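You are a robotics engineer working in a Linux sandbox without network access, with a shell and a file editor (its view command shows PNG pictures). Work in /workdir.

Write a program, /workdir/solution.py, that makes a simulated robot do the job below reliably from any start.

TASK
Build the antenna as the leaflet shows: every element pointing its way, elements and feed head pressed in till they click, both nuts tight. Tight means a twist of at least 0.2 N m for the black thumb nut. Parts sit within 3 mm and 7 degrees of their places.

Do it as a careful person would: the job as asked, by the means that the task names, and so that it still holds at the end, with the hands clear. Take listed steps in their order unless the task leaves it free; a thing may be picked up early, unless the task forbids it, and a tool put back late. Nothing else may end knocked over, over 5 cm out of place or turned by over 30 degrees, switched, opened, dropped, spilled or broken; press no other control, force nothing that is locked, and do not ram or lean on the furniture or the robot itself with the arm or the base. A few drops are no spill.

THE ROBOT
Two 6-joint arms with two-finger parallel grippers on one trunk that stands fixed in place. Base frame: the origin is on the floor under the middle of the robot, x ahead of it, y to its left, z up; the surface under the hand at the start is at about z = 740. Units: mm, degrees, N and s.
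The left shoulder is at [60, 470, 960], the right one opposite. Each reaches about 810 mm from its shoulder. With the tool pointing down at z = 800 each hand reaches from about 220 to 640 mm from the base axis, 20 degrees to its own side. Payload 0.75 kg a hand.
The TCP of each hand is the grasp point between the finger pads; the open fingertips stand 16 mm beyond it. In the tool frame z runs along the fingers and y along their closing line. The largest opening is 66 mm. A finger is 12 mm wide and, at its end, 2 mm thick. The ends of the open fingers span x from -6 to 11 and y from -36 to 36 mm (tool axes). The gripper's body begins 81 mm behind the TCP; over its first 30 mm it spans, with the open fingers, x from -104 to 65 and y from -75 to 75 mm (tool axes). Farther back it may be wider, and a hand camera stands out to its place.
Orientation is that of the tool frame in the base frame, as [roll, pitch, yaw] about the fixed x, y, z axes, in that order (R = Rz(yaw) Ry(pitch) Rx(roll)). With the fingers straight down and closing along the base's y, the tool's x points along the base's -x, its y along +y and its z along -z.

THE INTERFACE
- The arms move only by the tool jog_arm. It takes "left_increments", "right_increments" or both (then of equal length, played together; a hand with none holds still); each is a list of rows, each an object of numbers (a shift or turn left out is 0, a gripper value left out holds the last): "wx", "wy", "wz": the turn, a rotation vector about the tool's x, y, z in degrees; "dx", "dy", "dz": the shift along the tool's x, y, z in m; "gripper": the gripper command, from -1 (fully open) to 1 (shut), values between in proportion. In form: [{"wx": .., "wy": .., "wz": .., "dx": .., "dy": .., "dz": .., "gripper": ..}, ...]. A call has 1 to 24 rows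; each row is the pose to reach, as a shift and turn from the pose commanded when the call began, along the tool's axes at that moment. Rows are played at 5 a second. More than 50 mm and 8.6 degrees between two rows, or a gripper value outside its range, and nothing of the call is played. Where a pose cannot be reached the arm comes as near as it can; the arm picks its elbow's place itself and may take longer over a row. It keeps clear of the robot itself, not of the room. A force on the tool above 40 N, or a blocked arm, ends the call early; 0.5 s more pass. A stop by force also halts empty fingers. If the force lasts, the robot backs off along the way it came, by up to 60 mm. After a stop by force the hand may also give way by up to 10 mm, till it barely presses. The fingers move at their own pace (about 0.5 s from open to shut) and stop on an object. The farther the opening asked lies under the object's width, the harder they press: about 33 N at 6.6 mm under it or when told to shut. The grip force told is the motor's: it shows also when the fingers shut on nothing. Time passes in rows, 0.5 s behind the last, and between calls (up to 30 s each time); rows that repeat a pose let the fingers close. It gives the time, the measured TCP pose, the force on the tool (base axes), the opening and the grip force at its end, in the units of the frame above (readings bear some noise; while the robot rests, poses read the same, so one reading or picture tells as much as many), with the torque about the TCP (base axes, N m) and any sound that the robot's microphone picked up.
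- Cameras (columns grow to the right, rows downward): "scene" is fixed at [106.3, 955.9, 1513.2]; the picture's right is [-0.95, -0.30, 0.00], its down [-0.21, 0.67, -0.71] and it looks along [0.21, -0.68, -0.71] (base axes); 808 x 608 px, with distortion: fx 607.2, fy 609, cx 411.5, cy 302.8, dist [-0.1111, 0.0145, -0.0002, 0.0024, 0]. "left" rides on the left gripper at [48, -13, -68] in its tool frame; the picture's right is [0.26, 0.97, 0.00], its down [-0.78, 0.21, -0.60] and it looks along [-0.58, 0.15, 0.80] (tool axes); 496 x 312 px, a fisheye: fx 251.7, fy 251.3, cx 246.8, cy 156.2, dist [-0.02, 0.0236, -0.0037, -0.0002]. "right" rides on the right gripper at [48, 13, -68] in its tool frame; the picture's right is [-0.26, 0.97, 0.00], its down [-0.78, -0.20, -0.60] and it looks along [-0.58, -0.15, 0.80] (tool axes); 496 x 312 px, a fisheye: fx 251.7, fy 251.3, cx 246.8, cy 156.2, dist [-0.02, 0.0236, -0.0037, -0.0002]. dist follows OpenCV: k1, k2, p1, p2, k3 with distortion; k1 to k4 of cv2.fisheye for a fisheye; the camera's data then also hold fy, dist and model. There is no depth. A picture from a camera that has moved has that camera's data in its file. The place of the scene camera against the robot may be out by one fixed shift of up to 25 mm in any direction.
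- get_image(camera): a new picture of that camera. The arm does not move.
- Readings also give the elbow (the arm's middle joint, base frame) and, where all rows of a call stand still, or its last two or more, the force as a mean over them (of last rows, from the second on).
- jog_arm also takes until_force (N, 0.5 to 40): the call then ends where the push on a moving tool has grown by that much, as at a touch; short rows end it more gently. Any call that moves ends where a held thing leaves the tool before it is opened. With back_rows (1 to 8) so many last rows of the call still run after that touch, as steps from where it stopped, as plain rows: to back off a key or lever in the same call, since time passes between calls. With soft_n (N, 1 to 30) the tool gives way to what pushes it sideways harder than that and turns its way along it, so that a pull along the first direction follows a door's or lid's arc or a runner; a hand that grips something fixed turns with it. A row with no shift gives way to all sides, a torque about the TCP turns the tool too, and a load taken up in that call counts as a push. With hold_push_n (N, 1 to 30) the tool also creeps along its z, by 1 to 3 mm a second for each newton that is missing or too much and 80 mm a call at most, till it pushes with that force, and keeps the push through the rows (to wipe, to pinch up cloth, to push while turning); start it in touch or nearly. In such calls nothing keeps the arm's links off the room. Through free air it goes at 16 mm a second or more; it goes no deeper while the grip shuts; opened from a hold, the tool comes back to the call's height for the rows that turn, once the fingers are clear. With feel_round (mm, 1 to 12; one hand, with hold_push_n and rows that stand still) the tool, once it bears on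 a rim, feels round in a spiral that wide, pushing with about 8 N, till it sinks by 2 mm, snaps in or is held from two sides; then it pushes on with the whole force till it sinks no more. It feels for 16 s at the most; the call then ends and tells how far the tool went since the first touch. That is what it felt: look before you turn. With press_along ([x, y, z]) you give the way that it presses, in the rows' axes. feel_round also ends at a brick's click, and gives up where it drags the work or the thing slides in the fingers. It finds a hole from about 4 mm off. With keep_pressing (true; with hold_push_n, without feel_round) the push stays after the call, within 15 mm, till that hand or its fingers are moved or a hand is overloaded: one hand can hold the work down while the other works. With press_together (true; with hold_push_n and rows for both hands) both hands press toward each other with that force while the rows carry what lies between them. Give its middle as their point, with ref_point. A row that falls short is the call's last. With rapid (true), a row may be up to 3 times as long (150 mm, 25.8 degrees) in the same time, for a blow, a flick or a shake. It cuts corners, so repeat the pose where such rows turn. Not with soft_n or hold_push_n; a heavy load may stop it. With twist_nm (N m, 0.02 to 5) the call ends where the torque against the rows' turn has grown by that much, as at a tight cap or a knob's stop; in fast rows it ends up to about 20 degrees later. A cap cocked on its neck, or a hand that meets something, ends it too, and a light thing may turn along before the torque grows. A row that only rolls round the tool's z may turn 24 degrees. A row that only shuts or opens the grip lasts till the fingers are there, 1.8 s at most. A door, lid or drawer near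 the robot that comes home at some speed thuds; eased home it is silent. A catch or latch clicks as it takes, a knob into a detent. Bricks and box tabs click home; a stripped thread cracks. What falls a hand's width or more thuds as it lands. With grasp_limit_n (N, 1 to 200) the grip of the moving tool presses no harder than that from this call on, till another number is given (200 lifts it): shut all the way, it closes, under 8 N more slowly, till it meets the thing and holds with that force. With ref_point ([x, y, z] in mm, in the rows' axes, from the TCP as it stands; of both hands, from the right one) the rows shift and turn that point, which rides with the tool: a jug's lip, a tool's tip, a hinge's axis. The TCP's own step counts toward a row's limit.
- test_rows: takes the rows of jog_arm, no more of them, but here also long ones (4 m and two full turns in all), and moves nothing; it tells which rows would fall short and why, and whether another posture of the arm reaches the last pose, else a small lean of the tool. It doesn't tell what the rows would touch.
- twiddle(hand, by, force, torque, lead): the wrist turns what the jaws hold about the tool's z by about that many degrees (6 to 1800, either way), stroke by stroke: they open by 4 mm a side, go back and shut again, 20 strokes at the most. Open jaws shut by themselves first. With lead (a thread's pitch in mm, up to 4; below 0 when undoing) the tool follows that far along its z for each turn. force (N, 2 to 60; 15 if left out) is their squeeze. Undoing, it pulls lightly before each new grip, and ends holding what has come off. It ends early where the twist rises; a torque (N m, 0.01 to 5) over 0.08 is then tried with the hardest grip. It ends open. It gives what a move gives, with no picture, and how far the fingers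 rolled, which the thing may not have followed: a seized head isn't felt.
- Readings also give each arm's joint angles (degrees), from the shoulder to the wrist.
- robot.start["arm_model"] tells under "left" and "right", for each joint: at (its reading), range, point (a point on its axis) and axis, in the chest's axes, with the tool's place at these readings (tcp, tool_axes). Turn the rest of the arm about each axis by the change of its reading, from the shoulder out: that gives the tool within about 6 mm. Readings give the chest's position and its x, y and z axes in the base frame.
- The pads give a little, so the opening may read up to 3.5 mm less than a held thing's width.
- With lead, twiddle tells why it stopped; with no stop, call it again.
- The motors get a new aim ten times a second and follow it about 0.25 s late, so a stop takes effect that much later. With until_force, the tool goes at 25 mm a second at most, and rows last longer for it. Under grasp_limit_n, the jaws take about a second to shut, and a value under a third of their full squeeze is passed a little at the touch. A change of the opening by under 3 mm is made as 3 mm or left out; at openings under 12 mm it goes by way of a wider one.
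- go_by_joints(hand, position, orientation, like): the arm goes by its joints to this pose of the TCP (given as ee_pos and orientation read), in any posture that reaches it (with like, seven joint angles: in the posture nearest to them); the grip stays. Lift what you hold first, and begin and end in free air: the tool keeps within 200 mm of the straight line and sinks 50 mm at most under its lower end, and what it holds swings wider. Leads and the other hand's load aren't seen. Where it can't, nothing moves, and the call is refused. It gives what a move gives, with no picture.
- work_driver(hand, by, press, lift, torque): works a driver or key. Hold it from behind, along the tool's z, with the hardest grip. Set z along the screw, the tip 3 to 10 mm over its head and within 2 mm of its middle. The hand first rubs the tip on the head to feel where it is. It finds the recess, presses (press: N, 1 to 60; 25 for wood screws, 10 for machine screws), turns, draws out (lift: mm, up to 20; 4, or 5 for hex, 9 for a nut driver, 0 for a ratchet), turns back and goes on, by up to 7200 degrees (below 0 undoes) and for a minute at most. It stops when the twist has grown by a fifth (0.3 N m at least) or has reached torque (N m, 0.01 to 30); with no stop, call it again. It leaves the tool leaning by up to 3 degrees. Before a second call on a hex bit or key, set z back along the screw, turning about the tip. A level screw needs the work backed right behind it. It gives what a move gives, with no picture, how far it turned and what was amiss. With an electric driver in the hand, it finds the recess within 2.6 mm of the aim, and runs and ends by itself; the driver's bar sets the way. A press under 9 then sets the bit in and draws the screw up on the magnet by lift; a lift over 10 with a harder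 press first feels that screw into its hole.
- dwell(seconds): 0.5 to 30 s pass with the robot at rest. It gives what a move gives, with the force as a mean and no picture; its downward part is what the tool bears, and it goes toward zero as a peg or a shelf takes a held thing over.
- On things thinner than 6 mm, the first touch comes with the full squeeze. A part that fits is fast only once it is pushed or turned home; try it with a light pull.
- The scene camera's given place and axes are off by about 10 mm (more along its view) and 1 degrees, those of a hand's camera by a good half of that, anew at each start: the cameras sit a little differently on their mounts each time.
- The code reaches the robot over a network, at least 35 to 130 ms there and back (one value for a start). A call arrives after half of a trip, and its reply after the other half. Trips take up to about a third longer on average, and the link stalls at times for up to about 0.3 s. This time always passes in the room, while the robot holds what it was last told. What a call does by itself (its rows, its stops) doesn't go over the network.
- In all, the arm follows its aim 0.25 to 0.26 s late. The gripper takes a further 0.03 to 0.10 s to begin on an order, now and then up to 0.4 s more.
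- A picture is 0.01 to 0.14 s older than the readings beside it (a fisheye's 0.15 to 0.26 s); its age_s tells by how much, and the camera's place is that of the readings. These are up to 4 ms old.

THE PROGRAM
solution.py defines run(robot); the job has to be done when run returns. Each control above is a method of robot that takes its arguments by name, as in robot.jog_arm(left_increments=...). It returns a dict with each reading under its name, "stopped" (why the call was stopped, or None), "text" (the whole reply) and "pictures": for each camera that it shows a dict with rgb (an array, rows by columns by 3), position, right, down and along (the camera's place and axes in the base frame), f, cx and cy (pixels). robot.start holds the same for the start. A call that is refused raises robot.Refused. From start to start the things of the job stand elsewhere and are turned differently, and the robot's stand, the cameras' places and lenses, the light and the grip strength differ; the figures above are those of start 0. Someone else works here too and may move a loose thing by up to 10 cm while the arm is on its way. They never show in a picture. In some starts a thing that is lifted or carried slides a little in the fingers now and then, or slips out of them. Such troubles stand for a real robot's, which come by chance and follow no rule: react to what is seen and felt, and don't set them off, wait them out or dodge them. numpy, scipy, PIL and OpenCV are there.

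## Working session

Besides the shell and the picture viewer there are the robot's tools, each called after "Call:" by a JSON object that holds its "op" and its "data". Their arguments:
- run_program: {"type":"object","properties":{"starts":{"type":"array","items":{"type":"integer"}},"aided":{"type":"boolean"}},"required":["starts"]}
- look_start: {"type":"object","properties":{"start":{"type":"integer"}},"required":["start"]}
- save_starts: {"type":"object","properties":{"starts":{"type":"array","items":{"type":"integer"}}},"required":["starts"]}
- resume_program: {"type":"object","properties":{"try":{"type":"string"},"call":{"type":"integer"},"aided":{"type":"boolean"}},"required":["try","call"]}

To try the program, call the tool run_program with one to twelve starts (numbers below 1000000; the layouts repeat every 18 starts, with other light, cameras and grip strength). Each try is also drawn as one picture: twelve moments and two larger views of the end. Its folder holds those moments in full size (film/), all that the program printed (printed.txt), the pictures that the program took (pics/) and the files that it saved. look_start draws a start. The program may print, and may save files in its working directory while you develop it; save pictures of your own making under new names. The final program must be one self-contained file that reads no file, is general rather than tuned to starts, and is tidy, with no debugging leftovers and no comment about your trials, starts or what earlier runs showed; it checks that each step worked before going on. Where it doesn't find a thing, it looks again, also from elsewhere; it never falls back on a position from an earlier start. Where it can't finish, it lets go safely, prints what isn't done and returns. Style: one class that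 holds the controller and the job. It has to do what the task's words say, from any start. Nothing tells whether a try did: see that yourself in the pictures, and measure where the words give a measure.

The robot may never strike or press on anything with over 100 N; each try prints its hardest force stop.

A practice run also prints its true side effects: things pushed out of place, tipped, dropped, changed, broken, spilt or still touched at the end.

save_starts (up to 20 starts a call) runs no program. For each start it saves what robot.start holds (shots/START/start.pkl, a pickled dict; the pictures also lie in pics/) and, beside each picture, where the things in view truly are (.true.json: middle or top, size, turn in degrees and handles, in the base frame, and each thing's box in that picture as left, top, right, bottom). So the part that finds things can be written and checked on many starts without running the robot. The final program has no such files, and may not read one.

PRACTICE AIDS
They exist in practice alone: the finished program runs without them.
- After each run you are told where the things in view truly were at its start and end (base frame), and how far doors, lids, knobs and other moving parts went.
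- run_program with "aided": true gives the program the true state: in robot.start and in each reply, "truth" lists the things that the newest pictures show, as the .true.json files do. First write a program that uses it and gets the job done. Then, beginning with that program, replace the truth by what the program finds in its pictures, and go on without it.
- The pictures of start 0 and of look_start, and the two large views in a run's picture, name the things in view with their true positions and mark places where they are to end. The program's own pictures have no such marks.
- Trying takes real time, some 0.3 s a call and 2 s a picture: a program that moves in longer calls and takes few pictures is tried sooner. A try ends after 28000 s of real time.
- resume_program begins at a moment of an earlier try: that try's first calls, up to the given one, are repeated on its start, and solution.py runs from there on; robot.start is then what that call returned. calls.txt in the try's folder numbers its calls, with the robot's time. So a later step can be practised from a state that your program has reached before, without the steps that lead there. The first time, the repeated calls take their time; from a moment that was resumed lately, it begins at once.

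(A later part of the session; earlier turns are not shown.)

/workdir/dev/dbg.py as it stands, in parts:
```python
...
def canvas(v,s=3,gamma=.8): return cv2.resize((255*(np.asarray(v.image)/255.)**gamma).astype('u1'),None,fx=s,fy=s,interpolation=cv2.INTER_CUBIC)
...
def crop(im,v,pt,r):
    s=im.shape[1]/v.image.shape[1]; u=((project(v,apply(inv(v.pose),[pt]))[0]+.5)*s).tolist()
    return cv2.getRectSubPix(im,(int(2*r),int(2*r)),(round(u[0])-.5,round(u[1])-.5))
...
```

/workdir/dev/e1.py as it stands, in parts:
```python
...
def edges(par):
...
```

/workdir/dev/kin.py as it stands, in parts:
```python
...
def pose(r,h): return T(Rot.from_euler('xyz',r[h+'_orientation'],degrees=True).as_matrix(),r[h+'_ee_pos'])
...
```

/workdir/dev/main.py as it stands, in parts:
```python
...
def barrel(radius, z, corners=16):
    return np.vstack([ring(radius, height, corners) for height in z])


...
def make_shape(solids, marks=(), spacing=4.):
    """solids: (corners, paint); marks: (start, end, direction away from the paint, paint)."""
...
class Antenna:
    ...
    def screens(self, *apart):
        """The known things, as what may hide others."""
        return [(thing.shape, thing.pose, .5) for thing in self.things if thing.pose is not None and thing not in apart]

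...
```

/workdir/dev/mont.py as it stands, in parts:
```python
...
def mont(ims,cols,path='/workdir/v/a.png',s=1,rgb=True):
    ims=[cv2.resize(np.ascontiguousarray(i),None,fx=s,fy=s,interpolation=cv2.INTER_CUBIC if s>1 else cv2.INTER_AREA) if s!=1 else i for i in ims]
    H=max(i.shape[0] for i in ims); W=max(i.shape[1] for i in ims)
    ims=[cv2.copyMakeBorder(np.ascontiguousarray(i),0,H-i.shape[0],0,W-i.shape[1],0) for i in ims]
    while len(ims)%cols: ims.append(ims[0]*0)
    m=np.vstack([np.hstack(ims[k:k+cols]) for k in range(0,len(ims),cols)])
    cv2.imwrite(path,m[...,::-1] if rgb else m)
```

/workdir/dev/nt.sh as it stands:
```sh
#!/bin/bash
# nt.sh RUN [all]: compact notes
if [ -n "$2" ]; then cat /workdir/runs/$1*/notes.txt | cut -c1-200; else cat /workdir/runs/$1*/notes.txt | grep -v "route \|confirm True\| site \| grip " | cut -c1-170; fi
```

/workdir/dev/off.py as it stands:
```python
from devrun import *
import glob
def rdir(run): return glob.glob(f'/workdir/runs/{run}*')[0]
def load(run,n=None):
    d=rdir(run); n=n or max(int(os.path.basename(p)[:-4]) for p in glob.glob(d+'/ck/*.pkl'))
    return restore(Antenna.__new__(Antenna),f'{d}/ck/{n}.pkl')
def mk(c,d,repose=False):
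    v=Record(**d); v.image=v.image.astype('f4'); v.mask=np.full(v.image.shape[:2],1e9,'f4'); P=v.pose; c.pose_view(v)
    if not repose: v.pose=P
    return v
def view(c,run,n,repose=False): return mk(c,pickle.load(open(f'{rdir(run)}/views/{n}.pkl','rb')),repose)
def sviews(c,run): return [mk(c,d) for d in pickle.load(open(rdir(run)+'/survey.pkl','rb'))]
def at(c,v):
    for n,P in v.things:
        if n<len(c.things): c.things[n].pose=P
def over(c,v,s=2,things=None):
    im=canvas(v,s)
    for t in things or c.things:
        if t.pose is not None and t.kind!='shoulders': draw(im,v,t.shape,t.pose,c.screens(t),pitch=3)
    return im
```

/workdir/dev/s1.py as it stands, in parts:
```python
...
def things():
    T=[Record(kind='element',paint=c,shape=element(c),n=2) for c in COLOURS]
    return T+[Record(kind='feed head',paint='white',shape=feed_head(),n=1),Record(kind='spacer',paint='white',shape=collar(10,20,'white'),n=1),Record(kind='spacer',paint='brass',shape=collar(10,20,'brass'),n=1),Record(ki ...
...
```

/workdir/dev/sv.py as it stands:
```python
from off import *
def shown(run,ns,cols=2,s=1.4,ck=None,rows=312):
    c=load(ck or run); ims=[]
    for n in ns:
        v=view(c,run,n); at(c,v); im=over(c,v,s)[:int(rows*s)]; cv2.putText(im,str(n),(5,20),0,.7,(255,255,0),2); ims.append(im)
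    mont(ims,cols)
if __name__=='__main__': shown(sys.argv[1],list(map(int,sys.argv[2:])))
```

```bash
cd /workdir/dev; export OMP_NUM_THREADS=1; ./nt.sh 016 a | grep -A30 "step 0" | grep "route\|grip\|confirm" | cut -c1-200 | head -12; ./nt.sh 016 a | grep -A8 "step 1" | cut -c1-220; ls ../runs/016*/views | tr '\n' ' '; python3 - <<'E'
from sv import *
shown('016',[67,68,69,74],2,1.4,rows=260)
E
```

```text
 #248 route orange element4 22.6 l w7 p[53.3, 2.5, -0.0] z[-0.26, 0.97, -0.0] y[0.0, -0.0, -1.0] r w7 p[31.0, -6.9, 4.0] z[0.0, -0.87, 0.5] y[0.0, 0.5, 0.9] l w18 p[0.0, 0.0, -3.0] z[0.0, 0.0, -1.0] y
  v65 confirm True [-0.4, -1.0, -0.2, 2.2, 1.6, -5.4] head 1.0 sc 0.78/111 0.78/111
  v66 confirm True [-1.8, 1.5, 0.1, -0.3, -1.2, 3.6] head -0.1 sc 0.65/232 0.58/122
  #259 grip left 6.4 moved [-0.1, -0.6, 0.1, 0.2, 0.1, -0.2]
 #260 route orange element4 19.0 l w7 p[52.4, 2.4, -0.0] z[-0.26, 0.97, -0.0] y[0.0, -0.0, -1.0] r w7 p[31.0, -6.9, 4.0] z[0.0, -0.87, 0.5] y[0.0, 0.5, 0.9] l w18 p[0.0, 0.0, -3.0] z[0.0, 0.0, -1.0] y
  #271 grip right 4.8 moved [-0.2, 1.4, 1.2, -0.5, 0.1, 0.2]
 #275 route orange element4 8.2 r w7 p[31.1, -7.2, 4.2] z[-0.0, -0.87, 0.5] y[0.0, 0.5, 0.9] l w18 p[0.0, 0.0, -3.0] z[0.0, 0.0, -1.0] y[0.0, -1.0, 0.0]
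  #284 grip left 17.1 moved [-0.3, -1.2, 0.0, 0.2, -0.1, -0.3]
 #287 route orange element4 1.6 l w18 p[0.2, 0.0, -4.3] z[-0.0, -0.0, -1.0] y[0.0, -1.0, 0.0]
 #302 route yellow element6 26.9 l w7 p[30.0, 3.6, 1.0] z[-0.26, 0.93, 0.25] y[0.0, -0.3, 1.0] r w7 p[70.0, -7.7, 2.1] z[0.0, -0.97, 0.26] y[0.0, -0.3, -1.0] l w18 p[0.0, 0.0, -3.0] z[0.0, 0.0, -1.0] 
  v72 confirm True [-0.1, 0.3, 0.3, -1.9, -0.1, 0.1] head -0.6 sc 0.83/134 0.83/134
  v73 confirm True [0.2, 1.3, -0.1, -0.8, -0.0, -1.9] head -2.2 sc 0.66/234 0.50/103
== ck 302 step 1 orange element t=539 real=182 cpu=7 view=71
 #302 route yellow element6 26.9 l w7 p[30.0, 3.6, 1.0] z[-0.26, 0.93, 0.25] y[0.0, -0.3, 1.0] r w7 p[70.0, -7.7, 2.1] z[0.0, -0.97, 0.26] y[0.0, -0.3, -1.0] l w18 p[0.0, 0.0, -3.0] z[0.0, 0.0, -1.0] 
  v72 confirm True [-0.1, 0.3, 0.3, -1.9, -0.1, 0.1] head -0.6 sc 0.83/134 0.83/134
  v73 confirm True [0.2, 1.3, -0.1, -0.8, -0.0, -1.9] head -2.2 sc 0.66/234 0.50/103
   settle False 14 [ 1.  -0.2  1.1] [0.1, -0.3, 0.3]
  #326 grip left 6.4 moved [0.0, 4.2, 0.5, -0.6, -0.3, 0.0]
 #327 route yellow element6 18.9 l w7 p[29.6, 2.4, 0.6] z[-0.26, 0.93, 0.25] y[0.0, -0.3, 1.0] r w7 p[70.0, -7.7, 2.1] z[0.0, -0.97, 0.26] y[0.0, -0.3, -1.0] l w18 p[0.0, 0.0, -3.0] z[0.0, 0.0, -1.0] 
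!! the yellow element does not show in the left hand
 #333 route yellow element6 18.9 l w7 p[29.6, 2.4, 0.6] z[-0.26, 0.93, 0.25] y[0.0, -0.3, 1.0] r w7 p[70.0, -7.7, 2.1] z[0.0, -0.97, 0.26] y[0.0, -0.3, -1.0] l w18 p[0.0, 0.0, -3.0] z[0.0, 0.0, -1.0] 
59.pkl 60.pkl 61.pkl 62.pkl 63.pkl 64.pkl 65.pkl 66.pkl 67.pkl 68.pkl 69.pkl 70.pkl 71.pkl 72.pkl 73.pkl 74.pkl 75.pkl 76.pkl 
```

View /workdir/v/a.png

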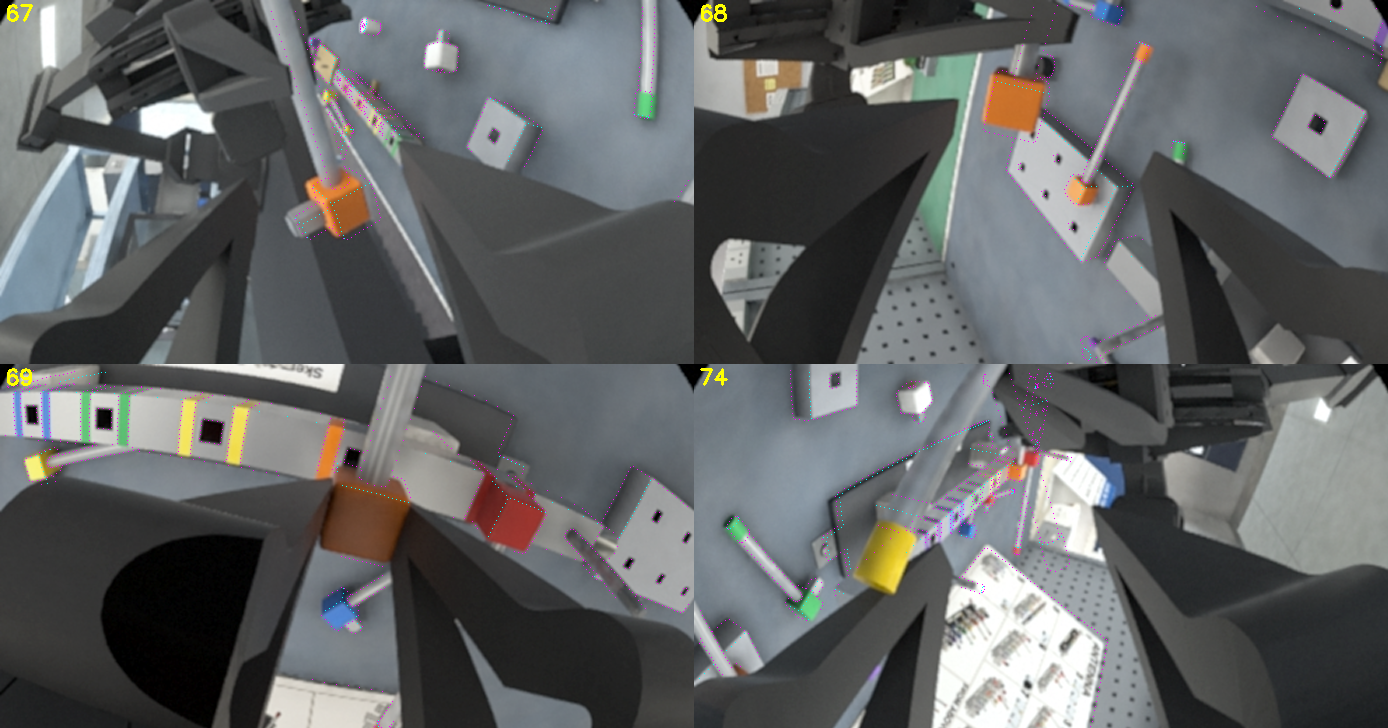

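```bash
cd /workdir/dev; export OMP_NUM_THREADS=1; python3 - <<'E'
from sv import *
c=load('016')
def el(colour,h,ch,r=3.5,hz=None):
    end = LENGTHS[COLOURS.index(colour)] - 9
    body=np.vstack([box(*np.roll([(-h,h),(-h+ch,h-ch),(-h+ch,h-ch)],k,0)) for k in range(3)])*[1,1,(hz or h)/h]
    return make_shape([(body,colour),(box((-3.7,3.7),(-3.7,3.7),(-20.2,-8.3)),'metal'),(barrel(r,(8.8,end-12),12)[:,::-1],'metal'),(barrel(4.5,(end-12,end),12)[:,::-1],colour)])
cases=[]
for n,k in((59,3),(60,3),(65,4),(72,6),(73,6),(64,3),(71,4),(69,3),(70,3),(71,3),(61,3),(67,4),(68,4),(62,3),(69,4)):
    v=view(c,'016',n); at(c,v); t=c.things[k]; cases.append((n,v,t.paint,t.pose.copy(),c.screens(t)))
for h,ch,hz in((8.8,.01,8.3),(9,.6,9),(9,1,9),(9,1,8.5),(9,1.4,8.5),(9,1,8),(8.7,.8,8.2)):
    o=[];sc=[]
    for n,v,p,P,S in cases:
        sh=el(p,h,ch,hz=hz); sh.edges=sh.edges[sh.edges[:,19]==0]; r=fit([v],sh,P,[6,6,6,1,1,1],S,(7,4,3,2,1.5))
        o.append(norm(r.pose[:3,3]-v.pose[:3,3])-norm(P[:3,3]-v.pose[:3,3])); sc.append(r.score)
    print(h,ch,hz,np.round(o,1),'%.2f'%np.mean(sc))
ims=[]
for n in(72,73):
    v=view(c,'016',n); at(c,v); ims.append(over(c,v,1.5)[:330])
for i,k in((1,0),(5,0),(7,0),(10,0),(11,0)):
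    n,v,p,P,S=cases[i]; ims.append(crop(canvas(v,5),v,P[:3,3],148))
mont([np.hstack(ims[:2]),np.hstack(ims[2:])],1)
E
```

```text
8.8 0.01 8.3 [ 1.7  0.   1.3  1.7  3.   1.1 -5.4  1.9  2.   0.1  1.9  0.   3.1  1.6  6.5] 0.77
9 0.6 9 [ 1.7  0.1  1.1 -1.   1.2  1.9 -3.1  1.2  0.   0.1  3.4  0.5  4.7  3.1  8.5] 0.73
9 1 9 [ 1.4  0.   0.2 -1.3  0.5  1.5 -4.  -9.1 -8.9 -6.6  2.9 -1.8  4.3  1.9  7.2] 0.74
9 1 8.5 [  2.3   0.    1.    0.1  -2.9   2.8  -4.4   1.6 -11.   -0.7   3.1   3.6   4.6   2.1   6.8] 0.78
9 1.4 8.5 [  2.6   0.1   0.3   0.3  -0.2   2.3  -5.2   2.  -12.7  -1.    2.2   0.9   4.1   1.9   5.6] 0.78
9 1 8 [  2.5  -0.    1.4  -2.    3.1   2.5  -4.9   1.4 -12.7  -1.2   2.6  -0.2   4.1   1.7   5.5] 0.83
8.7 0.8 8.2 [  2.2  -0.    1.6  -0.9   3.9  -0.6  -7.8  -1.  -13.5  -1.   -0.5   1.3   1.1  -0.4   4.2] 0.74
```

View /workdir/v/a.png

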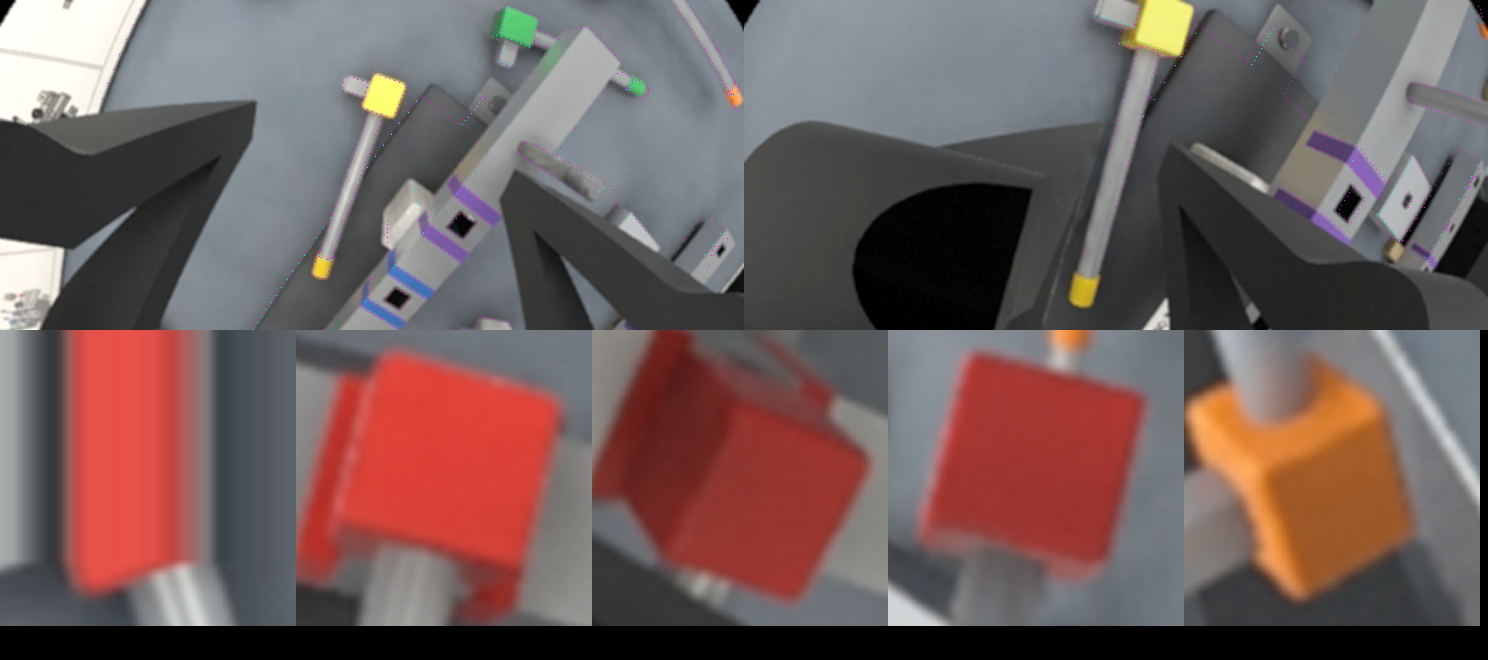

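```bash
cd /workdir; wc -l src/*.py dev/*.py; cat src/a_geo.py src/b_shape.py src/c_models.py
```

```text
    86 src/a_geo.py
    85 src/b_shape.py
   116 src/c_models.py
   143 src/d_see.py
    87 src/e_kin.py
   208 src/f_find.py
   153 src/g_plan.py
   173 src/h_ctl.py
   271 src/i_look.py
   101 src/j_route.py
   213 src/k_skill.py
    79 src/l_job.py
     3 dev/build.py
    79 dev/c1.py
    35 dev/c2.py
    62 dev/collect.py
    28 dev/dbg.py
    94 dev/devrun.py
    70 dev/e1.py
    27 dev/e2.py
    22 dev/e3.py
    33 dev/f1.py
    42 dev/f2.py
    19 dev/f3.py
    64 dev/g1.py
    23 dev/j1.py
    14 dev/j2.py
    12 dev/j3.py
    37 dev/kin.py
  1715 dev/main.py
     8 dev/mont.py
    20 dev/off.py
    17 dev/p1.py
    32 dev/r1.py
    22 dev/r2.py
    63 dev/rig.py
    35 dev/s1.py
    10 dev/s2.py
    36 dev/s3.py
     4 dev/sub.py
     7 dev/sv.py
    16 dev/t1.py
    12 dev/t2.py
    15 dev/t3.py
    13 dev/t4.py
    25 dev/vis0.py
    20 dev/w1.py
  4449 total
"""Builds the two-boom antenna with two arms, guided by the hand cameras."""
import functools
import itertools
from types import SimpleNamespace as Record

import cv2
import numpy as np
from numpy.linalg import inv, norm
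from scipy.optimize import least_squares
from scipy.spatial import ConvexHull
from scipy.spatial.transform import Rotation

cv2.setNumThreads(1)


# ---------------------------------------------------------------- poses (4 x 4 or stacks of them, mm and degrees)

def move(x=0., y=0., z=0.):
    pose = np.zeros(np.broadcast(x, y, z).shape + (4, 4)) + np.eye(4)
    pose[..., 0, 3], pose[..., 1, 3], pose[..., 2, 3] = x, y, z
    return pose


def turn(axis, angle):
    i, j = {'x': (1, 2), 'y': (2, 0), 'z': (0, 1)}[axis]
    pose = np.zeros(np.shape(angle) + (4, 4)) + np.eye(4)
    pose[..., i, i] = pose[..., j, j] = np.cos(np.radians(angle))
    pose[..., j, i] = np.sin(np.radians(angle))
    pose[..., i, j] = -pose[..., j, i]
    return pose


def to_pose(step):
    step = np.array(step, float)
    pose = move(*step.T[:3])
    pose[..., :3, :3] = Rotation.from_rotvec(step[..., 3:], degrees=True).as_matrix()
    return pose


def to_step(pose):
    return np.concatenate([pose[..., :3, 3], Rotation.from_matrix(pose[..., :3, :3]).as_rotvec(degrees=True)], -1)


def apply(pose, points):
    points = np.asarray(points, float)
    shift = pose[..., :3, 3] if points.ndim == 1 else pose[..., None, :3, 3]
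    return points @ np.swapaxes(pose[..., :3, :3], -1, -2) + shift


def placed(pose, point):
    """The orientation of pose at another point."""
    pose = pose.copy()
    pose[..., :3, 3] = point
    return pose


def frame(point, z, toward_x):
    """The pose at point with the given z axis, and with x as near to toward_x as may be."""
    z = unit(np.asarray(z, float))
    y = unit(np.cross(z, toward_x))
    pose = move(*point)
    pose[:3, :3] = np.c_[np.cross(y, z), y, z]
    return pose


def between(a, b, shares):
    return a @ to_pose(np.multiply.outer(shares, to_step(inv(a) @ b)))


def gap(a, b):
    """How far two poses lie apart: distance and angle."""
    step = to_step(inv(a) @ b)
    return norm(step[..., :3], axis=-1), norm(step[..., 3:], axis=-1)


def unit(vectors):
    return vectors / (norm(vectors, axis=-1, keepdims=True) + 1e-12)


def angle_between(a, b):
    return np.degrees(np.arccos(np.clip((unit(np.asarray(a, float)) * unit(np.asarray(b, float))).sum(-1), -1, 1)))


def wrap(angle):
    return (angle + 180) % 360 - 180


# ---------------------------------------------------------------- shapes: convex solids and marks painted on them

COLOURS = ('red', 'orange', 'yellow', 'green', 'blue', 'purple')
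HUES = dict(red=0, orange=27, brass=42, wood=38, yellow=53, green=135, blue=217, purple=268)


def contrast(paint):
    """The direction in RGB in which a paint stands out from its surroundings; zero for plain metal."""
    if paint in HUES:
        rgb = np.clip(abs((HUES[paint] / 60 + np.array([0, 4, 2])) % 6 - 3) - 1, 0, 1)
        return unit(rgb - rgb.mean())
    return np.full(3, {'white': 1, 'black': -1, 'metal': 0}[paint] / 3 ** .5)


def box(x, y, z):
    return np.array(list(itertools.product(x, y, z)), float)


def ring(radius, z, corners=16):
    angles = (np.arange(corners) + .5) * 2 * np.pi / corners
    return np.c_[radius * np.cos(angles), radius * np.sin(angles), np.full(corners, z)]


def barrel(radius, z, corners=16):
    return np.vstack([ring(radius, height, corners) for height in z])


def square(half, z):
    return ring(half * 2 ** .5, z, 4)


def outline(corners, paint):
    """The marks that bound a flat, painted polygon."""
    return [(a, b, (a + b) / 2 - corners.mean(0), paint) for a, b in zip(corners, np.roll(corners, -1, 0))]


def make_shape(solids, marks=(), spacing=4.):
    """solids: (corners, paint); marks: (start, end, direction away from the paint, paint)."""
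    planes, edges, cloud, corners = [], [], [], []
    for index, (points, paint) in enumerate(solids):
        hull = ConvexHull(points)
        faces, face_of = np.unique(hull.equations.round(4) + 0., axis=0, return_inverse=True)
        face_of = face_of.ravel()
        planes.append(faces)
        corners.append(points[hull.vertices])
        for i, triangle in enumerate(hull.simplices):
            for k, j in enumerate(hull.neighbors[i]):
                if face_of[i] < face_of[j]:
                    a, b = points[np.delete(triangle, k)]
                    first, second = faces[face_of[i], :3], faces[face_of[j], :3]
                    edges.append(np.r_[a, b, first, second, first + second, contrast(paint), first @ second < .7, index])
            a, b, c = min((np.roll(points[triangle], k, 0) for k in range(3)), key=lambda t: norm(t[1] - t[2]))
            for share in np.linspace(0, 1, 2 + int(max(norm(b - a), norm(c - a)) / spacing)):
                cloud.append(a + share * np.linspace(b - a, c - a, 2 + int(share * norm(b - c) / spacing)))
    for a, b, away, paint in marks:
        edges.append(np.r_[a, b, np.zeros(6), away, contrast(paint), 0, -1])
    padded = np.tile([0, 0, 0, -1e3], (len(planes), max(map(len, planes), default=1), 1))
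    for slot, faces in zip(padded, planes):
        slot[:len(faces)] = faces
    edges = np.array(edges)
    cloud = np.vstack(cloud or [edges[:, :3]])
    cloud = cloud[np.unique((cloud / (.8 * spacing)).round(), axis=0, return_index=True)[1]]
    bounds = np.array([(points.min(0), points.max(0)) for points in corners])
    corners = np.vstack(corners or [cloud])
    middle = (corners.min(0) + corners.max(0)) / 2
    return Record(planes=padded, edges=edges, cloud=cloud, corners=corners, bounds=bounds, middle=middle,
                  radius=norm(corners - middle, axis=1).max())


def distance(shape, points):
    """A lower bound of the distance of points (in the shape's frame) from the shape."""
    return (shape.planes[..., :3] @ points.T + shape.planes[..., 3:]).max(1).min(0)


def entry(shape, eye, points, margin=0.):
    """After what share of their way the lines from eye to points (in the shape's frame) enter the shape; inf if never."""
    height = shape.planes[..., :3] @ eye[:, None] + shape.planes[..., 3:] - margin
    rate = shape.planes[..., :3] @ (points - eye).T
    rate[abs(rate) < 1e-9] = 1e-9
    crossing = -height / rate
    enter = np.maximum(np.where(rate < 0, crossing, 0).max(1), 0)
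    leave = np.minimum(np.where(rate > 0, crossing, 1).min(1), 1)
    return np.where(enter < leave, enter, np.inf).min(0, initial=np.inf)


# ---------------------------------------------------------------- the kit
# A boom's frame lies on its top face at the red end's stud, with y toward the red end.
# The frame of any other part lies in the middle of its body, with a peg pointing down and a rod along x.

TABLE, BOOM_TOP = 740., 810.
FLOOR = TABLE - BOOM_TOP
BENCH = ((-275, 260), (-730, 400))           # where things may lie, from the red end's stud
SOCKETS = (39., 96., 147., 193., 235., 275.)     # from the red end's stud
FAR_STUD, FEED_SOCKET, STUD_TOP, NUT_HEIGHT = 312., 349., 57., 17.3
LENGTHS = (159, 134, 113, 96, 81, 69)
BOOM = box((-10, 10), (-364, 16), (-20, 0))
BANDS = np.array([(0, side * 9.5 - place, 0) for place in SOCKETS for side in (1, -1)])


def boom_marks(sockets):
    marks = []
    for place in sockets:
        marks += outline(square(4, .05) - [0, place, 0], 'black')
    for place, colour in zip(SOCKETS, COLOURS):
        for side, (offset, away) in itertools.product((1, -1), ((7, -1), (12, 1))):
            corners = np.array([(-10.05, 0, -18), (-10.05, 0, .05), (10.05, 0, .05), (10.05, 0, -18)])
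            corners[:, 1] = side * offset - place
            marks += [(a, b, (0, side * away, 0), colour) for a, b in zip(corners, corners[1:])]
    return marks


def lower_boom():
    studs = [(barrel(2.9, (0, STUD_TOP), 12) - [0, place, 0], 'metal') for place in (0, FAR_STUD)]
    return make_shape([(BOOM, 'metal')] + studs, boom_marks(SOCKETS))


def upper_boom():
    marks = boom_marks(SOCKETS + (FEED_SOCKET,))
    for place, height in itertools.product((0, FAR_STUD), (.05, -20.05)):
        marks += outline(ring(3.4, height, 8) - [0, place, 0], 'black')
    return make_shape([(BOOM, 'metal')], marks)


def base_plate():
    return make_shape([(box((-36, 36), (-304, -16), (FLOOR, FLOOR + 4.5)), 'black')], spacing=6)


def stand():
    solids = [(barrel(8, (16, 36), 12)[:, [0, 2, 1]] - [0, 0, 10], 'metal')]
    solids += [(box((-10, 10), (-12 - place, 12 - place), (FLOOR + 4.5, -20)), 'metal') for place in (68, 252)]
    solids += [(box((-10, 10), (-10 - place, 10 - place), (FLOOR, FLOOR + 4.5)), 'metal') for place in (6, 314)]
    return make_shape(solids)


def shoulders():
    return make_shape([(barrel(radius, heights) + [60, 470 * side, 0], 'black') for side in (1, -1)
                       for radius, heights in ((115, (TABLE, TABLE + 25)), (80, (TABLE + 25, 1030)))], spacing=12)


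def element(colour):
    end = LENGTHS[COLOURS.index(colour)] - 9
    return make_shape([(box((-8.8, 8.8), (-8.8, 8.8), (-8.3, 8.3)), colour), (box((-3.7, 3.7), (-3.7, 3.7), (-20.2, -8.3)), 'metal'),
                       (barrel(3.5, (8.8, end - 12), 12)[:, ::-1], 'metal'),
                       (barrel(4.5, (end - 12, end), 12)[:, ::-1], colour)])


def feed_head():
    body = np.vstack([box(*np.roll([(-11, 11), (-9.3, 9.3), (-9.3, 9.3)], k, 0)) for k in range(3)])
    return make_shape([(body, 'white'), (box((-3.7, 3.7), (-3.7, 3.7), (-25, -11)), 'metal')],
                      outline(ring(3.5, 11.05, 6), 'brass'))


def collar(radius, height, paint):
    holes = [outline(ring(3.4, end * (height / 2 + .05), 8), 'black') for end in (1, -1)]
    return make_shape([(barrel(radius, (-height / 2, height / 2), 24), paint)], holes[0] + holes[1])


def slab(width, length, height, along=0.):
    return box((-width / 2, width / 2), (along - length / 2, along + length / 2), (-height, 0))


def fixtures():
    """The other things on the bench: shape (with its frame on its top face), paint, height and number."""
    def holes(places):
        return [mark for x, y in places for mark in outline(square(4, .05) + [x, y, 0], 'black')]
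    rack = make_shape([(slab(80, 150, 22), 'white')], holes(itertools.product((-20, 20), (-50, 0, 50))))
    holder = make_shape([(slab(40, 40, 18), 'white')], holes([(0, 0)]))
    tray = make_shape([(slab(48, 120, 8), 'wood')])
    rest = make_shape([(slab(12, 188, 8), 'wood'), (slab(48, 12, 8, 100), 'wood'), (slab(48, 12, 8, -100), 'wood')])
    return dict(rack=(rack, 'white', 22, 2), holder=(holder, 'white', 18, 1), tray=(tray, 'wood', 8, 2),
                rest=(rest, 'wood', 8, 1))


def leaflet():
    """The leaning board, with its frame in the middle of its lower edge."""
    return make_shape([(apply(turn('y', 30), box((0, 3), (-210, 210), (0, 300))), 'white')], spacing=8)


# ---------------------------------------------------------------- the gripper, in the frame midway between its fingertips

FINGER = {0: ((-4.9, 0), (4.9, 0), (4.9, 1.9), (-4.9, 1.9)), 53: ((-24.2, 5.3), (19, 3), (15.5, 25), (-15.5, 25)),
          63: ((-30, 6.4), (23, 3), (23.5, 22), (20, 29), (-30, 24)), 80: ((-28, 8), (23, 5), (23, 29), (-28, 24))}


def finger_solid(side, width, depths):
    """A finger between some of its cross sections."""
    return np.array([(x, side * (width / 2 + y), -depth) for depth in depths for x, y in FINGER[depth]])


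def finger_outline(width):
    """The edges of the open fingers that the hand's own camera sees against the bench."""
    marks = []
    for side in (-1, 1):
        def corner(x, y, depth):
            return np.array([x, side * (width / 2 - .18 + y), -depth])
        marks += [(corner(-4.2, 0, 0), corner(4.2, 0, 0), (0, -side, .3), 'black'),
                  (corner(-5.26, .1, 1), corner(-19.42, 4.04, 40), (0, -side, 0), 'black'),
                  (corner(5.19, 2.53, 1.5), corner(9.65, 12.46, 24), (1, 0, .5), 'black')]
    return make_shape([], marks)
```

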